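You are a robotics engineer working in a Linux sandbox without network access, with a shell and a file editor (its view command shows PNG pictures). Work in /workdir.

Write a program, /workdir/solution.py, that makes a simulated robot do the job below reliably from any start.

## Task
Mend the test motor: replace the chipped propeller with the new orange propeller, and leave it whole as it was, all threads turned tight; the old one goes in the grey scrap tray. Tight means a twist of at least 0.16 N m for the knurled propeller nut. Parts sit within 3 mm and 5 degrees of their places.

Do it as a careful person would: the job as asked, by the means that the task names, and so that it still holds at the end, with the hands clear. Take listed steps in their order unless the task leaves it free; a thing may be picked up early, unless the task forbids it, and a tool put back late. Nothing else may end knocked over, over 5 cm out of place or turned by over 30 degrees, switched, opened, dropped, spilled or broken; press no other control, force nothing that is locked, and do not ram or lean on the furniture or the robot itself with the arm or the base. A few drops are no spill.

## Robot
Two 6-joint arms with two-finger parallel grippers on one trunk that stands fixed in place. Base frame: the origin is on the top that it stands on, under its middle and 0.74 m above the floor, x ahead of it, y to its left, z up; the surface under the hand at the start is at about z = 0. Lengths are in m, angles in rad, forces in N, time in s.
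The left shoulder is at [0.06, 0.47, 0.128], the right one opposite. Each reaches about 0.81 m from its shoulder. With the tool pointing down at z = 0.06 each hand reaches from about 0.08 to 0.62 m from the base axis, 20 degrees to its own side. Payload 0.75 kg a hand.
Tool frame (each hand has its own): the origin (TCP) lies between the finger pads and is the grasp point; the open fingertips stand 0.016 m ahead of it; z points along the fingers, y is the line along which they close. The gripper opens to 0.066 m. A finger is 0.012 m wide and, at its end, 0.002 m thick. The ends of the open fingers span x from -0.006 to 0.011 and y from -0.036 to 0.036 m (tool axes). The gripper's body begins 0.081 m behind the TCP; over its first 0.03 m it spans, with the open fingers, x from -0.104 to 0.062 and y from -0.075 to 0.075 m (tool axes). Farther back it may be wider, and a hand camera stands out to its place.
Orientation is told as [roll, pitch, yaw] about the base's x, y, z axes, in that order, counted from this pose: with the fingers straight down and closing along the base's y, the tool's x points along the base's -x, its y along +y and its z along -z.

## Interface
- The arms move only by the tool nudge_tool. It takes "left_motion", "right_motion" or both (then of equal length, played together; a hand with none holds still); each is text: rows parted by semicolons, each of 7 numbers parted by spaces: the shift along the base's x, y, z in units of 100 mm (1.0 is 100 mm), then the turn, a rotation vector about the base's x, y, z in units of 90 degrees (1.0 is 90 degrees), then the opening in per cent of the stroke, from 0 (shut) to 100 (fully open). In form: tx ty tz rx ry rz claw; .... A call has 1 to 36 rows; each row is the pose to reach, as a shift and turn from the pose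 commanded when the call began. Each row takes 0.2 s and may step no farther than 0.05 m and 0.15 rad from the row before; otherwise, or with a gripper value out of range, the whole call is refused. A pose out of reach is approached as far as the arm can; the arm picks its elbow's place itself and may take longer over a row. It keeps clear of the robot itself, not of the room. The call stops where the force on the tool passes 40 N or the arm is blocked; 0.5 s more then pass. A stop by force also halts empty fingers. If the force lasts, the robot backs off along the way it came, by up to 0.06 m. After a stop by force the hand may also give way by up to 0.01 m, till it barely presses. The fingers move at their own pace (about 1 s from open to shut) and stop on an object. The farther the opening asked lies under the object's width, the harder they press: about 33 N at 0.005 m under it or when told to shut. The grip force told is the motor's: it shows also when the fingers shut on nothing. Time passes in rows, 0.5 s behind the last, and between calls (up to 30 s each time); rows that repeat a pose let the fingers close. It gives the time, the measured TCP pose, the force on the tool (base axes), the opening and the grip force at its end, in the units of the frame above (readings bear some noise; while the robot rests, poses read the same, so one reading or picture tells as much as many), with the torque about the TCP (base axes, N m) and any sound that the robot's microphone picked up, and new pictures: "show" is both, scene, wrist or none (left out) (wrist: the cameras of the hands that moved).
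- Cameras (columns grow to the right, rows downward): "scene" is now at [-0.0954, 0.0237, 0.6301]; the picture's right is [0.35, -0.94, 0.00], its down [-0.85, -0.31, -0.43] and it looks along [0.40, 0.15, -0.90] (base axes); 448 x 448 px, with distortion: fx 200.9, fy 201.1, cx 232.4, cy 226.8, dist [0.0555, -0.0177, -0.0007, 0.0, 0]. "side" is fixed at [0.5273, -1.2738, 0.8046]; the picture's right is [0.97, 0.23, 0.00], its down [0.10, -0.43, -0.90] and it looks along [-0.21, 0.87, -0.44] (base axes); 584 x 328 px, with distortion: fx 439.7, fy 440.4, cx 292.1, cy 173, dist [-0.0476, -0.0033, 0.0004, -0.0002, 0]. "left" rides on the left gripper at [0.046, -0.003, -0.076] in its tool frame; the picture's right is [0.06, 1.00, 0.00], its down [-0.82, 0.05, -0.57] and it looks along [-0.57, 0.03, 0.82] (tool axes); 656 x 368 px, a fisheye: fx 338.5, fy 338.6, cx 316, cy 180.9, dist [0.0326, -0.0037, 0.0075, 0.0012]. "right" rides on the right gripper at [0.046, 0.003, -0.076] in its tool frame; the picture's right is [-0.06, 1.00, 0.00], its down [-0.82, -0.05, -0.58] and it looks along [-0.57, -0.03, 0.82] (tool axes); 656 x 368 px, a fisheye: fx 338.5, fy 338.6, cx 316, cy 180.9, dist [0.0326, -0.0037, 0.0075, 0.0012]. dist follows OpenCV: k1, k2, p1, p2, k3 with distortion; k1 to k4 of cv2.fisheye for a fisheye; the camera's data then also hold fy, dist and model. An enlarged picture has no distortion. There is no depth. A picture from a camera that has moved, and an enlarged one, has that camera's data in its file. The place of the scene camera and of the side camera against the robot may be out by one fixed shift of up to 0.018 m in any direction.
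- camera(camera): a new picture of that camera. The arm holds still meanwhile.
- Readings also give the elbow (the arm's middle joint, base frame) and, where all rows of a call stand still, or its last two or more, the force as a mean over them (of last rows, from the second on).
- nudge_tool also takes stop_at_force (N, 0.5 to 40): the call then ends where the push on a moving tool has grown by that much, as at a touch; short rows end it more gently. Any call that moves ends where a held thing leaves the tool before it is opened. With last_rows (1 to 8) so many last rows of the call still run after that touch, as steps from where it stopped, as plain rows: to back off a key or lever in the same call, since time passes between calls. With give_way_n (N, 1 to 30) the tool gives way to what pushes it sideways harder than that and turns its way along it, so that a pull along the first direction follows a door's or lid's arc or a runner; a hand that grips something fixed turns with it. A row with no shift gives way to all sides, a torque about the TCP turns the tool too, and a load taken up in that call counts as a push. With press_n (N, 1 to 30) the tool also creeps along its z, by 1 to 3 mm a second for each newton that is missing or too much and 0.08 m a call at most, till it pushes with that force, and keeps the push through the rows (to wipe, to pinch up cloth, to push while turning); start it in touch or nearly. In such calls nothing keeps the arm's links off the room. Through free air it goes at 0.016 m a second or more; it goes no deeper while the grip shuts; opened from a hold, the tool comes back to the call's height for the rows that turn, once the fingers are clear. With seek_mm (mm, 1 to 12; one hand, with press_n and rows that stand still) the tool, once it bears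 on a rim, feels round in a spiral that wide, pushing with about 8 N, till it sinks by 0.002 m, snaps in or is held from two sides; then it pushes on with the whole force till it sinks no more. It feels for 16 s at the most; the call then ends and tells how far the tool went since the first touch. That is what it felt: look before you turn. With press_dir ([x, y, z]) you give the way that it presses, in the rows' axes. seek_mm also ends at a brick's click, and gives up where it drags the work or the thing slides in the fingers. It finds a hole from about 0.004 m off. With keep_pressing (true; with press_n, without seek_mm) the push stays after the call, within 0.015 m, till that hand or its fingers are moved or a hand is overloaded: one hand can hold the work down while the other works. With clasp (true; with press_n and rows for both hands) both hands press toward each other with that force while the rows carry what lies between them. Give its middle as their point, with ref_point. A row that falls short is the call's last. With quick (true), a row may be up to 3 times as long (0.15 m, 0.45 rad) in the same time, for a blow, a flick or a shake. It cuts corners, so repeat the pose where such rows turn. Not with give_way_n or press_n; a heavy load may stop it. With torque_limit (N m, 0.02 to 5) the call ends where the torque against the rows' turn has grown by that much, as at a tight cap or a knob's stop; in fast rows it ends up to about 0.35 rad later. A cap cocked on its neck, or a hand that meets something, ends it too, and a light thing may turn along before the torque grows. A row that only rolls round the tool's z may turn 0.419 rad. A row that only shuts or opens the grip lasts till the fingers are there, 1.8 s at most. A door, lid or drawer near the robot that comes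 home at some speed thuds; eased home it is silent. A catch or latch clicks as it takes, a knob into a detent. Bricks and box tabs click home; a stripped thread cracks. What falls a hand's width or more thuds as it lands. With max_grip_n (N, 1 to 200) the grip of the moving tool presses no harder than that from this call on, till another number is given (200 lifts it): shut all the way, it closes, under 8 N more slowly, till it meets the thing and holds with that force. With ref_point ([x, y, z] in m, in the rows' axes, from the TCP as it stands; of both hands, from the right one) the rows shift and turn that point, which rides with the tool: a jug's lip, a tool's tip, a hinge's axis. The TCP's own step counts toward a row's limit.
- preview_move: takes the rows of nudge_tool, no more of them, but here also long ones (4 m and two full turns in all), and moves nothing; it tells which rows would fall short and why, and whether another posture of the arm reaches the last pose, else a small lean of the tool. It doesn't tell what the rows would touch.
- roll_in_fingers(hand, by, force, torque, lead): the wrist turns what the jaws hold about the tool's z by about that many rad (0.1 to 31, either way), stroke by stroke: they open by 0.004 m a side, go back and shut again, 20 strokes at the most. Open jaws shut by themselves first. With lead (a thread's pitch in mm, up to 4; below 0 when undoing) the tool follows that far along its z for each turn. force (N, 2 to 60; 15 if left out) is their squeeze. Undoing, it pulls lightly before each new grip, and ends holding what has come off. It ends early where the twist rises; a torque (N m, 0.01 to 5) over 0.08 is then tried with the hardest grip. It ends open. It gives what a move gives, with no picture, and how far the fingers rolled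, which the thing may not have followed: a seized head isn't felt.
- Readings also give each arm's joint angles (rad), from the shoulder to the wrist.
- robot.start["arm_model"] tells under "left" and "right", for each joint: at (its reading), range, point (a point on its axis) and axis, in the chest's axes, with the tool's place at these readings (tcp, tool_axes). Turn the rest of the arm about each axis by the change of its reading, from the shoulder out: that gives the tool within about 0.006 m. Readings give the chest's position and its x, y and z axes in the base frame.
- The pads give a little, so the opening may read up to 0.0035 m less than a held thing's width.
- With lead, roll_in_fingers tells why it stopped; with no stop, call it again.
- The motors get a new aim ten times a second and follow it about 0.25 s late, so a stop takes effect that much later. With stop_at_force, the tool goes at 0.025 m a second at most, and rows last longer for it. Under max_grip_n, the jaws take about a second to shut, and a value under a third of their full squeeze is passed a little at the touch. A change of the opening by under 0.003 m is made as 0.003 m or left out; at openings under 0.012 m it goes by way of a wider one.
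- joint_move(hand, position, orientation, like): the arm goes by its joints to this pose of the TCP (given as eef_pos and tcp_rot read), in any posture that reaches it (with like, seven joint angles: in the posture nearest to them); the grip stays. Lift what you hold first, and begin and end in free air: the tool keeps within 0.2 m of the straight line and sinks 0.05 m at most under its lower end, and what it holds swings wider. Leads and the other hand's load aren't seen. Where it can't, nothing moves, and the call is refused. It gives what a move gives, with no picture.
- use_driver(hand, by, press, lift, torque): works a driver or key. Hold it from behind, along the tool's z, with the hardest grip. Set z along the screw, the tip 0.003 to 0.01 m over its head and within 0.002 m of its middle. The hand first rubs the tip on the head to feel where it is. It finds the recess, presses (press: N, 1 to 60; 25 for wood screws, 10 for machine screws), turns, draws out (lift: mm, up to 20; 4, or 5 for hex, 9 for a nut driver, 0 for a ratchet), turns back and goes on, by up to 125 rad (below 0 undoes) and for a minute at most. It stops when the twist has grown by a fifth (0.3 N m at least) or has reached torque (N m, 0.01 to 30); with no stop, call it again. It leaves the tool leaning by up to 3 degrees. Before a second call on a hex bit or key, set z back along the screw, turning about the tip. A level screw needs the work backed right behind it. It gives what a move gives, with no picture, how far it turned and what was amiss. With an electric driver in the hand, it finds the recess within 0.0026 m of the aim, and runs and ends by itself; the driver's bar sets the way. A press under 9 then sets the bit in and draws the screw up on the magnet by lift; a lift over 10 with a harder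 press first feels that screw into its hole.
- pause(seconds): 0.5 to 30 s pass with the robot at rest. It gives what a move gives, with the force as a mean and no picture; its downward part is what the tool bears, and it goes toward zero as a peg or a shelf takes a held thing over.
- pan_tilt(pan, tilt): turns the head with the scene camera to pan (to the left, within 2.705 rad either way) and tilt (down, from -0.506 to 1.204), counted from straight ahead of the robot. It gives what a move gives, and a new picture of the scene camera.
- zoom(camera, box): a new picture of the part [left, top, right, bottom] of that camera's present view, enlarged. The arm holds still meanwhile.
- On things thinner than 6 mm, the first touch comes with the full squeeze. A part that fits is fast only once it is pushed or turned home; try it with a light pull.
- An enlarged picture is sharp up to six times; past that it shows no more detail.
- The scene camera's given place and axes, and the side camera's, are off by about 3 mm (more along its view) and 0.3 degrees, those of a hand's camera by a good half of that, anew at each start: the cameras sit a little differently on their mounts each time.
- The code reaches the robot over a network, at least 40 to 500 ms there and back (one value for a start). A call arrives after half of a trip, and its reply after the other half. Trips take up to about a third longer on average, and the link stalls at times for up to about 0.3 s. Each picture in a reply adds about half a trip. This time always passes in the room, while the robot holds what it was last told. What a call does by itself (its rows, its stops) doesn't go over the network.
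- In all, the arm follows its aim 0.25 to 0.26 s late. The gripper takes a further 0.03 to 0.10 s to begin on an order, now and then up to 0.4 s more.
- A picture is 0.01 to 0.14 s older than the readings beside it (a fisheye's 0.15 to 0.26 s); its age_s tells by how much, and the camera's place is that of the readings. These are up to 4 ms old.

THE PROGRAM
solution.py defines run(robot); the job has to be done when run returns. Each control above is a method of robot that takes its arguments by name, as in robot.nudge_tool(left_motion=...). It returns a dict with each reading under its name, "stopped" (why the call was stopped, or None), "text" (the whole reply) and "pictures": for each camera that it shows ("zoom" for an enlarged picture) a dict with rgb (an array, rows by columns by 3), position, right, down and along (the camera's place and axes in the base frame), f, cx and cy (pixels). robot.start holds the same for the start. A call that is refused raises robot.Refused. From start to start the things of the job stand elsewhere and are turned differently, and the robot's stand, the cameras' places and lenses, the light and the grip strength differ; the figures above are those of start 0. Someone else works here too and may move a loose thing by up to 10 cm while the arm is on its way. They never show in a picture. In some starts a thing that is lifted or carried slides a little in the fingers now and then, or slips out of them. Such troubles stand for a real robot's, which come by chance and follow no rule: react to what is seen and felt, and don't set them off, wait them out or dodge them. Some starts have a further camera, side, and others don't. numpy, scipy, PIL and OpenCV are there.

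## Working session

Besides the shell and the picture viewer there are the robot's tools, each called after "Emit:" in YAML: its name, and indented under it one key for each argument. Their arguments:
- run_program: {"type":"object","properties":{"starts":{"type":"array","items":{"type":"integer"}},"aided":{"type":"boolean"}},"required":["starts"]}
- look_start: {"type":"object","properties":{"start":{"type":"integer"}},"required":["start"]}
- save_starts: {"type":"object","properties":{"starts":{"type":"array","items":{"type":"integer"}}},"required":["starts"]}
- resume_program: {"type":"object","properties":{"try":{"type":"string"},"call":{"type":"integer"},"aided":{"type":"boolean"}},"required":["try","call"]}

Start 0 reads:
time_s: 0.0
left_eef_pos: [0.3037, 0.2877, 0.2819]
left_tcp_rot: [0.002, 0.005, 0.0]
left_force: [-0.1, 0.5, 0.4]
left_wrist_torque: [0.02, 0.04, 0.02]
left_gripper_width: 0.066
left_grip_force: 0.1
left_joint angles: [0.641, -0.166, 0.0, 1.576, 0.002, 1.738, 0.639]
left_elbow: [0.0669, 0.464, 0.4338]
right_eef_pos: [0.2888, -0.026, 0.2669]
right_tcp_rot: [-0.011, 0.005, 0.004]
right_force: [-0.5, -1.0, 0.1]
right_wrist_torque: [0.01, -0.01, -0.01]
right_gripper_width: 0.066
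right_grip_force: 0.0
right_joint angles: [1.094, 0.74, 0.0, 0.281, 0.0, 2.135, 1.091]
right_elbow: [0.1731, -0.251, 0.31]
chest position: [-0.0002, -0.0001, 0.1279]
chest axes: [[1.0, 0.0004, 0.0], [-0.0004, 1.0, 0.0], [0.0, 0.0, 1.0]]
head pan, tilt: [0.353, 1.127]
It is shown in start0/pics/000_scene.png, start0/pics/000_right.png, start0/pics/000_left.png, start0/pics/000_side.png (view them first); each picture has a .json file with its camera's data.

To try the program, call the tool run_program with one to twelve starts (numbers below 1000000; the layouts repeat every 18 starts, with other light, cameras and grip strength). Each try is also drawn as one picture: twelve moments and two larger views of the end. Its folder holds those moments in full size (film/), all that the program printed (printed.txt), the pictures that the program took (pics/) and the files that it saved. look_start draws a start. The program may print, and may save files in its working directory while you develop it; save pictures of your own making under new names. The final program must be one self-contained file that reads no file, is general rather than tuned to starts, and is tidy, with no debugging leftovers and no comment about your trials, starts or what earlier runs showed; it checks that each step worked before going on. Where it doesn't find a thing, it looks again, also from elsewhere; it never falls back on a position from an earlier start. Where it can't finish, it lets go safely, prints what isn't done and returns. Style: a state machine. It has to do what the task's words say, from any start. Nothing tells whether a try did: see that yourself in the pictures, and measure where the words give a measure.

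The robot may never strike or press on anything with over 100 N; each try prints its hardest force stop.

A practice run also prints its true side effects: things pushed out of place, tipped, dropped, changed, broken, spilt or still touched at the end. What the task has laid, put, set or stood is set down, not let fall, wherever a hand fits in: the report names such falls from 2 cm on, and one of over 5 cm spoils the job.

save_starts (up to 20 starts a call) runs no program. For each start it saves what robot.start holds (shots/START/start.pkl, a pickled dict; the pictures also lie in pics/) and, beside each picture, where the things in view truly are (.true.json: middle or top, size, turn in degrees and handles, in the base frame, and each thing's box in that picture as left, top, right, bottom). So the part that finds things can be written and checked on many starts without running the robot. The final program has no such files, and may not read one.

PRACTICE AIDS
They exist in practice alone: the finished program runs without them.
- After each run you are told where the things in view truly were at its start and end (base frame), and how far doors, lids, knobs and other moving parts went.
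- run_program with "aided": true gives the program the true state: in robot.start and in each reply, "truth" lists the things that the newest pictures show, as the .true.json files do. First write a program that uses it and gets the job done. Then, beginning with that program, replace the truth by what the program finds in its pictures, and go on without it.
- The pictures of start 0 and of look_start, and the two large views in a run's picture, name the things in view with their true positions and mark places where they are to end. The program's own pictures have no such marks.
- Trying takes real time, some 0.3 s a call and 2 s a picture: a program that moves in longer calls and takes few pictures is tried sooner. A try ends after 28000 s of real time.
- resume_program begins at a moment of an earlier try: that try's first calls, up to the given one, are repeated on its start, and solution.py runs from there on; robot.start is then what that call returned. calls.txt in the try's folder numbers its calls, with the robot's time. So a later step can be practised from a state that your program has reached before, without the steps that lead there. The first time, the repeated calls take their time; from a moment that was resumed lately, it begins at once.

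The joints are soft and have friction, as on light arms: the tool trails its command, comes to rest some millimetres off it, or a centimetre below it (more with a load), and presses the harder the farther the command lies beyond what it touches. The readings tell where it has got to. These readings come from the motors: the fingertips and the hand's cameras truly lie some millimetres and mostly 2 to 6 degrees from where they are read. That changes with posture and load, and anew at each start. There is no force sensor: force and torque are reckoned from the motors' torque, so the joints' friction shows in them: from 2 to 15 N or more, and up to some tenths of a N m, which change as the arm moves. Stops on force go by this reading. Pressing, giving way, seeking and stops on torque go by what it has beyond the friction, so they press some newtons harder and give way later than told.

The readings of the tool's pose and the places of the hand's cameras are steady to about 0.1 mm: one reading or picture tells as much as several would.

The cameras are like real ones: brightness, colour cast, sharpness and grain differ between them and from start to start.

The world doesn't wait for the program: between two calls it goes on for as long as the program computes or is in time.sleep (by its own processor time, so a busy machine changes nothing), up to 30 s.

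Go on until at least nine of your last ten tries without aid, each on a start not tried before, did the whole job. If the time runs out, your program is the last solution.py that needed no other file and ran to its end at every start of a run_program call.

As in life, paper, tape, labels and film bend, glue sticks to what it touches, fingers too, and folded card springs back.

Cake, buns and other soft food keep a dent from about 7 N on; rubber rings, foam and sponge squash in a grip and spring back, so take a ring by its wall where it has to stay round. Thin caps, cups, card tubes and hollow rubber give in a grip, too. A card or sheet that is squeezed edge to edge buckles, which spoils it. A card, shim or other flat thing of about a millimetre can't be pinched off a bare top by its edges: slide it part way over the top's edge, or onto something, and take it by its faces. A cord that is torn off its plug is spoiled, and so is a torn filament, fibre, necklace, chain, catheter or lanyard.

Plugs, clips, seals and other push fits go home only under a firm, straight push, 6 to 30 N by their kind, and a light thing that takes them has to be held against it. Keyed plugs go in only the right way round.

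```bash
cd /workdir; ls -laR . | head -50; nproc; free -g; python3 -c "import cv2,scipy,numpy,sys;print(cv2.__version__,scipy.__version__,numpy.__version__,sys.version)"; for f in start0/pics/*.json; do echo $f; cat $f; echo; done
```

```text
.:
total 16
drwxr-xr-x  4 agent agent 4096 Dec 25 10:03 .
drwxr-xr-x 22 root  root  4096 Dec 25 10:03 ..
drwxr-xr-x  2 agent agent 4096 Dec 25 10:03 pics
drwxr-xr-x  3 agent agent 4096 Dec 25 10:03 start0

./pics:
total 8
drwxr-xr-x 2 agent agent 4096 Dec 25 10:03 .
drwxr-xr-x 4 agent agent 4096 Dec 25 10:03 ..

./start0:
total 12
drwxr-xr-x 3 agent agent 4096 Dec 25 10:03 .
drwxr-xr-x 4 agent agent 4096 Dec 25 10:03 ..
drwxr-xr-x 2 agent agent 4096 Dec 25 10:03 pics

./start0/pics:
total 1296
drwxr-xr-x 2 agent agent   4096 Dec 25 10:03 .
drwxr-xr-x 3 agent agent   4096 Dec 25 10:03 ..
-rw-r--r-- 1 agent agent    271 Jan  1  1970 000_left.json
-rw-r--r-- 1 agent agent 378965 Jan  1  1970 000_left.png
-rw-r--r-- 1 agent agent    275 Jan  1  1970 000_right.json
-rw-r--r-- 1 agent agent 369665 Jan  1  1970 000_right.png
-rw-r--r-- 1 agent agent    274 Jan  1  1970 000_scene.json
-rw-r--r-- 1 agent agent 291853 Jan  1  1970 000_scene.png
-rw-r--r-- 1 agent agent    276 Jan  1  1970 000_side.json
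-rw-r--r-- 1 agent agent 250593 Jan  1  1970 000_side.png
2
               total        used        free      shared  buff/cache   available
Mem:               3           0           3           0           0           3
Swap:              0           0           0
4.12.0 1.16.1 2.3.5 3.13.15 (main, Aug  5 2026, 12:25:43) [GCC 15.3.0]
start0/pics/000_left.json
{"position": [0.257, 0.2842, 0.3572], "right": [-0.0588, 0.9983, 0.0028], "down": [0.8195, 0.0466, 0.5711], "along": [0.57, 0.0358, -0.8209], "f": 338.5, "cx": 316.0, "cy": 180.9, "fy": 338.6, "dist": [0.0326, -0.0037, 0.0075, 0.0012], "model": "fisheye", "age_s": 0.215}
start0/pics/000_right.json
{"position": [0.2433, -0.0219, 0.3434], "right": [0.0571, 0.9983, -0.0104], "down": [0.8189, -0.041, 0.5724], "along": [0.571, -0.0412, -0.8198], "f": 338.5, "cx": 316.0, "cy": 180.9, "fy": 338.6, "dist": [0.0326, -0.0037, 0.0075, 0.0012], "model": "fisheye", "age_s": 0.227}
start0/pics/000_scene.json
{"position": [-0.0954, 0.0237, 0.6301], "right": [0.3453, -0.9385, 0.0], "down": [-0.8477, -0.3119, -0.4291], "along": [0.4027, 0.1482, -0.9033], "f": 200.9, "cx": 232.4, "cy": 226.8, "fy": 201.1, "dist": [0.0555, -0.0177, -0.0007, 0.0, 0], "model": "radial", "age_s": 0.03}
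start0/pics/000_side.json
{"position": [0.5273, -1.2738, 0.8046], "right": [0.973, 0.231, 0.0], "down": [0.1027, -0.4324, -0.8958], "along": [-0.2069, 0.8716, -0.4444], "f": 439.7, "cx": 292.1, "cy": 173.0, "fy": 440.4, "dist": [-0.0476, -0.0033, 0.0004, -0.0002, 0], "model": "radial", "age_s": 0.107}
```

View /workdir/start0/pics/000_scene.png

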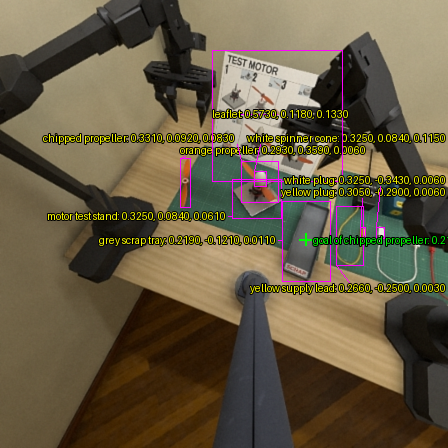

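View /workdir/start0/pics/000_right.png

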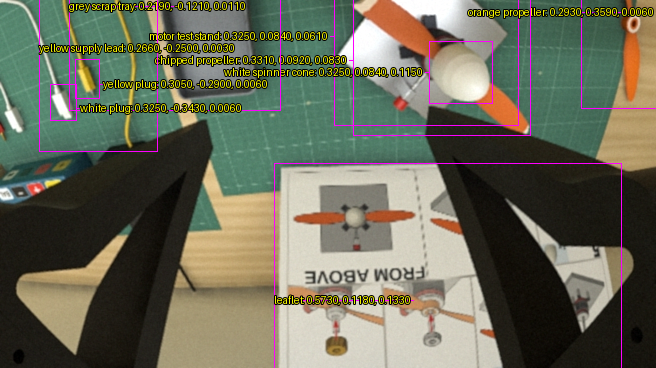

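View /workdir/start0/pics/000_left.png

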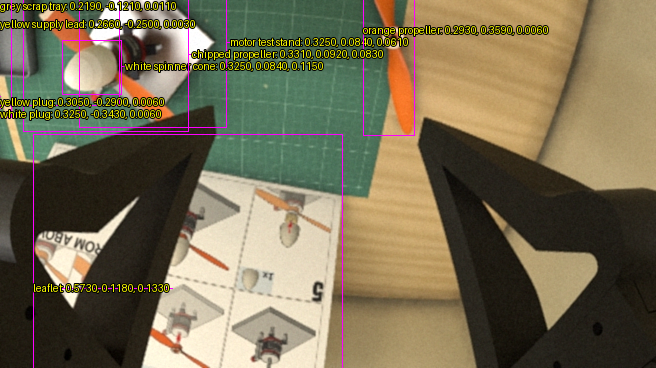

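View /workdir/start0/pics/000_side.png

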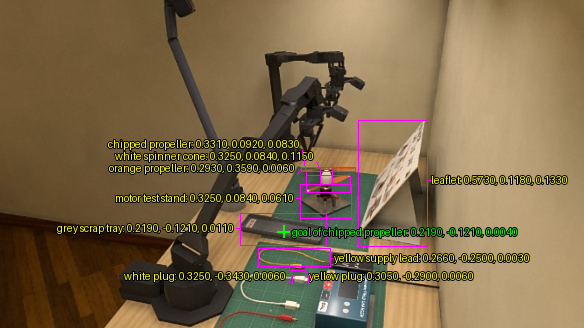

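Emit:
save_starts:
  starts: [0,1,2,3,4,5,6,7,8,9,10,11,12,13,14,15,16,17]

```text
shots/0: start.pkl, pics/000_scene.true.json, pics/000_right.true.json, pics/000_left.true.json, pics/000_side.true.json
shots/1: start.pkl, pics/000_scene.true.json, pics/000_right.true.json, pics/000_left.true.json, pics/000_side.true.json
shots/2: start.pkl, pics/000_scene.true.json, pics/000_right.true.json, pics/000_left.true.json, pics/000_side.true.json
shots/3: start.pkl, pics/000_scene.true.json, pics/000_right.true.json, pics/000_left.true.json, pics/000_side.true.json
shots/4: start.pkl, pics/000_scene.true.json, pics/000_right.true.json, pics/000_left.true.json, pics/000_side.true.json
shots/5: start.pkl, pics/000_scene.true.json, pics/000_right.true.json, pics/000_left.true.json, pics/000_side.true.json
shots/6: start.pkl, pics/000_scene.true.json, pics/000_right.true.json, pics/000_left.true.json, pics/000_side.true.json
shots/7: start.pkl, pics/000_scene.true.json, pics/000_right.true.json, pics/000_left.true.json, pics/000_side.true.json
shots/8: start.pkl, pics/000_scene.true.json, pics/000_right.true.json, pics/000_left.true.json, pics/000_side.true.json
shots/9: start.pkl, pics/000_scene.true.json, pics/000_right.true.json, pics/000_left.true.json, pics/000_side.true.json
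shots/10: start.pkl, pics/000_scene.true.json, pics/000_right.true.json, pics/000_left.true.json, pics/000_side.true.json
shots/11: start.pkl, pics/000_scene.true.json, pics/000_right.true.json, pics/000_left.true.json, pics/000_side.true.json
shots/12: start.pkl, pics/000_scene.true.json, pics/000_right.true.json, pics/000_left.true.json, pics/000_side.true.json
shots/13: start.pkl, pics/000_scene.true.json, pics/000_right.true.json, pics/000_left.true.json, pics/000_side.true.json
shots/14: start.pkl, pics/000_scene.true.json, pics/000_right.true.json, pics/000_left.true.json, pics/000_side.true.json
shots/15: start.pkl, pics/000_scene.true.json, pics/000_right.true.json, pics/000_left.true.json, pics/000_side.true.json
shots/16: start.pkl, pics/000_scene.true.json, pics/000_right.true.json, pics/000_left.true.json, pics/000_side.true.json
shots/17: start.pkl, pics/000_scene.true.json, pics/000_right.true.json, pics/000_left.true.json, pics/000_side.true.json
```

```bash
cd /workdir; ls -R shots/0; cat shots/0/pics/000_scene.true.json; echo; python3 -c "
import pickle,numpy as np
s=pickle.load(open('shots/0/start.pkl','rb'))
for k,v in s.items():
    if k=='pictures':
        for c,p in v.items(): print(c,{a:(b if a!='rgb' else b.shape) for a,b in p.items()})
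    else: print(k,repr(v))
"
```

```text
shots/0:
pics
start.pkl

shots/0/pics:
000_left.json
000_left.png
000_left.true.json
000_right.json
000_right.png
000_right.true.json
000_scene.json
000_scene.png
000_scene.true.json
000_side.json
000_side.png
000_side.true.json
{"time_s": 0.0, "things": [{"name": "motor test stand", "centre": [0.325, 0.084, 0.061], "size": [0.13, 0.13, 0.122], "yaw": -130.0, "tilt": 0, "foot_top_z": [0.0, 0.122], "box": [232, 179, 281, 218]}, {"name": "orange propeller", "centre": [0.293, 0.359, 0.006], "size": [0.229, 0.025, 0.012], "yaw": -160.0, "tilt": 0, "foot_top_z": [0.0, 0.012], "box": [180, 158, 190, 207]}, {"name": "white spinner cone", "centre": [0.325, 0.084, 0.115], "size": [0.039, 0.039, 0.048], "yaw": -130.0, "tilt": 0, "foot_top_z": [0.091, 0.139], "box": [254, 171, 266, 186]}, {"name": "chipped propeller", "centre": [0.331, 0.092, 0.083], "size": [0.204, 0.025, 0.012], "yaw": -130.0, "tilt": 0, "foot_top_z": [0.077, 0.089], "box": [241, 161, 278, 202]}, {"name": "scrap", "top": [0.219, -0.121, 0.004], "size": [0.079, 0.264], "yaw": -94.0}, {"name": "grey scrap tray", "centre": [0.219, -0.121, 0.011], "size": [0.085, 0.27, 0.022], "yaw": -94.0, "tilt": 0, "foot_top_z": [0.0, 0.022], "box": [282, 201, 330, 281]}, {"name": "yellow supply lead", "centre": [0.266, -0.25, 0.003], "corners": [[0.193, -0.229, 0.002], [0.188, -0.275, 0.002], [0.398, -0.26, 0.015], [0.398, -0.26, 0.015]], "top_z": 0.015, "box": [336, 206, 363, 265]}, {"name": "leaflet", "centre": [0.573, 0.118, 0.133], "size": [0.42, 0.193, 0.265], "yaw": -95.0, "tilt": 0, "foot_top_z": [0.0, 0.265], "box": [212, 50, 342, 181]}, {"name": "yellow plug", "centre": [0.305, -0.29, 0.006], "size": [0.014, 0.012, 0.045], "yaw": -90.0, "tilt": 90, "foot_top_z": [0.0, 0.012], "box":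 [360, 227, 365, 238]}, {"name": "white plug", "centre": [0.325, -0.343, 0.006], "size": [0.017, 0.012, 0.043], "yaw": -90.0, "tilt": 90, "foot_top_z": [0.0, 0.012], "box": [376, 227, 384, 238]}]}
stopped None
text 'time_s: 0.0\nleft_eef_pos: [0.3037, 0.2877, 0.2819]\nleft_tcp_rot: [0.002, 0.005, 0.0]\nleft_force: [-0.1, 0.5, 0.4]\nleft_wrist_torque: [0.02, 0.04, 0.02]\nleft_gripper_width: 0.066\nleft_grip_force: 0.1\nleft_joint angles: [0.641, -0.166, 0.0, 1.576, 0.002, 1.738, 0.639]\nleft_elbow: [0.0669, 0.464, 0.4338]\nright_eef_pos: [0.2888, -0.026, 0.2669]\nright_tcp_rot: [-0.011, 0.005, 0.004]\nright_force: [-0.5, -1.0, 0.1]\nright_wrist_torque: [0.01, -0.01, -0.01]\nright_gripper_width: 0.066\nright_grip_force: 0.0\nright_joint angles: [1.094, 0.74, 0.0, 0.281, 0.0, 2.135, 1.091]\nright_elbow: [0.1731, -0.251, 0.31]\nchest position: [-0.0002, -0.0001, 0.1279]\nchest axes: [[1.0, 0.0004, 0.0], [-0.0004, 1.0, 0.0], [0.0, 0.0, 1.0]]\nhead pan, tilt: [0.353, 1.127]'
time_s 0.0
left_eef_pos [0.3037, 0.2877, 0.2819]
left_tcp_rot [0.002, 0.005, 0.0]
left_force [-0.1, 0.5, 0.4]
left_wrist_torque [0.02, 0.04, 0.02]
left_gripper_width 0.066
left_grip_force 0.1
left_joint angles [0.641, -0.166, 0.0, 1.576, 0.002, 1.738, 0.639]
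left_elbow [0.0669, 0.464, 0.4338]
right_eef_pos [0.2888, -0.026, 0.2669]
right_tcp_rot [-0.011, 0.005, 0.004]
right_force [-0.5, -1.0, 0.1]
right_wrist_torque [0.01, -0.01, -0.01]
right_gripper_width 0.066
right_grip_force 0.0
right_joint angles [1.094, 0.74, 0.0, 0.281, 0.0, 2.135, 1.091]
right_elbow [0.1731, -0.251, 0.31]
chest position [-0.0002, -0.0001, 0.1279]
chest axes [[1.0, 0.0004, 0.0], [-0.0004, 1.0, 0.0], [0.0, 0.0, 1.0]]
head pan, tilt [0.353, 1.127]
scene {'position': array([-0.0954,  0.0237,  0.6301]), 'right': array([ 0.3453, -0.9385,  0.    ]), 'down': array([-0.8477, -0.3119, -0.4291]), 'along': array([ 0.4027,  0.1482, -0.9033]), 'f': 200.9, 'cx': 232.4, 'cy': 226.8, 'fy': 201.1, 'dist': array([ 0.0555, -0.0177, -0.0007,  0.    ,  0.    ]), 'model': 'radial', 'age_s': 0.03, 'rgb': (448, 448, 3)}
right {'position': array([ 0.2433, -0.0219,  0.3434]), 'right': array([ 0.0571,  0.9983, -0.0104]), 'down': array([ 0.8189, -0.041 ,  0.5724]), 'along': array([ 0.571 , -0.0412, -0.8198]), 'f': 338.5, 'cx': 316.0, 'cy': 180.9, 'fy': 338.6, 'dist': array([ 0.0326, -0.0037,  0.0075,  0.0012]), 'model': 'fisheye', 'age_s': 0.227, 'rgb': (368, 656, 3)}
left {'position': array([0.257 , 0.2842, 0.3572]), 'right': array([-0.0588,  0.9983,  0.0028]), 'down': array([0.8195, 0.0466, 0.5711]), 'along': array([ 0.57  ,  0.0358, -0.8209]), 'f': 338.5, 'cx': 316.0, 'cy': 180.9, 'fy': 338.6, 'dist': array([ 0.0326, -0.0037,  0.0075,  0.0012]), 'model': 'fisheye', 'age_s': 0.215, 'rgb': (368, 656, 3)}
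side {'position': array([ 0.5273, -1.2738,  0.8046]), 'right': array([0.973, 0.231, 0.   ]), 'down': array([ 0.1027, -0.4324, -0.8958]), 'along': array([-0.2069,  0.8716, -0.4444]), 'f': 439.7, 'cx': 292.1, 'cy': 173.0, 'fy': 440.4, 'dist': array([-0.0476, -0.0033,  0.0004, -0.0002,  0.    ]), 'model': 'radial', 'age_s': 0.107, 'rgb': (328, 584, 3)}
arm_model {'left': {'at': [0.64106, -0.16493, 0.0, 1.57533, 0.00244, 1.73765, 0.63966], 'range': [[-3.05433, 3.05433], [-1.81514, 1.22173], [0.0, 0.0], [0.03491, 3.10669], [-3.05433, 3.05433], [-1.8326, 2.19911], [-3.05433, 3.05433]], 'point': [[0.06, 0.47, -0.048], [0.06, 0.47, 0.0], [0.06, 0.47, 0.0], [0.0676, 0.4643, 0.3057], [0.2258, 0.3462, 0.3377], [0.3049, 0.2872, 0.3536], [0.3042, 0.2874, 0.2489]], 'axis': [[0.0, 0.0, -1.0], [0.5981, 0.8014, 0.0], [0.0, 0.0, 0.0], [0.5981, 0.8014, 0.0], [-0.7912, 0.5904, -0.1597], [0.5984, 0.8012, -0.0025], [0.0068, -0.002, 1.0]], 'slides': [False, False, False, False, False, False, False], 'tcp': [0.3037, 0.2876, 0.1539], 'tool_axes': [[-1.0, 0.0011, 0.006], [0.0011, 1.0, 0.0019], [-0.006, 0.002, -1.0]]}, 'right': {'at': [1.0945, 0.73915, 0.0, 0.28065, 0.00035, 2.13367, 1.09135], 'range': [[-3.05433, 3.05433], [-1.81514, 1.22173], [0.0, 0.0], [0.03491, 3.10669], [-3.05433, 3.05433], [-1.8326, 2.19911], [-3.05433, 3.05433]], 'point': [[0.06, -0.47, -0.048], [0.06, -0.47, 0.0], [0.06, -0.47, 0.0], [0.1728, -0.2513, 0.1816], [0.251, -0.0998, 0.2863], [0.29, -0.0241, 0.3386], [0.2894, -0.0252, 0.2339]], 'axis': [[0.0, 0.0, 1.0], [-0.8887, 0.4584, 0.0], [0.0, 0.0, 0.0], [-0.8887, 0.4584, 0.0], [0.3906, 0.7573, 0.5234], [-0.8888, 0.4582, 0.0003], [-0.0058, -0.0106, -0.9999]], 'slides': [False, False, False, False, False, False, False], 'tcp': [0.2889, -0.0262, 0.1389], 'tool_axes': [[-1.0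, -0.0025, 0.0051], [-0.0026, 0.9999, -0.0105], [-0.005, -0.0106, -0.9999]]}}
```

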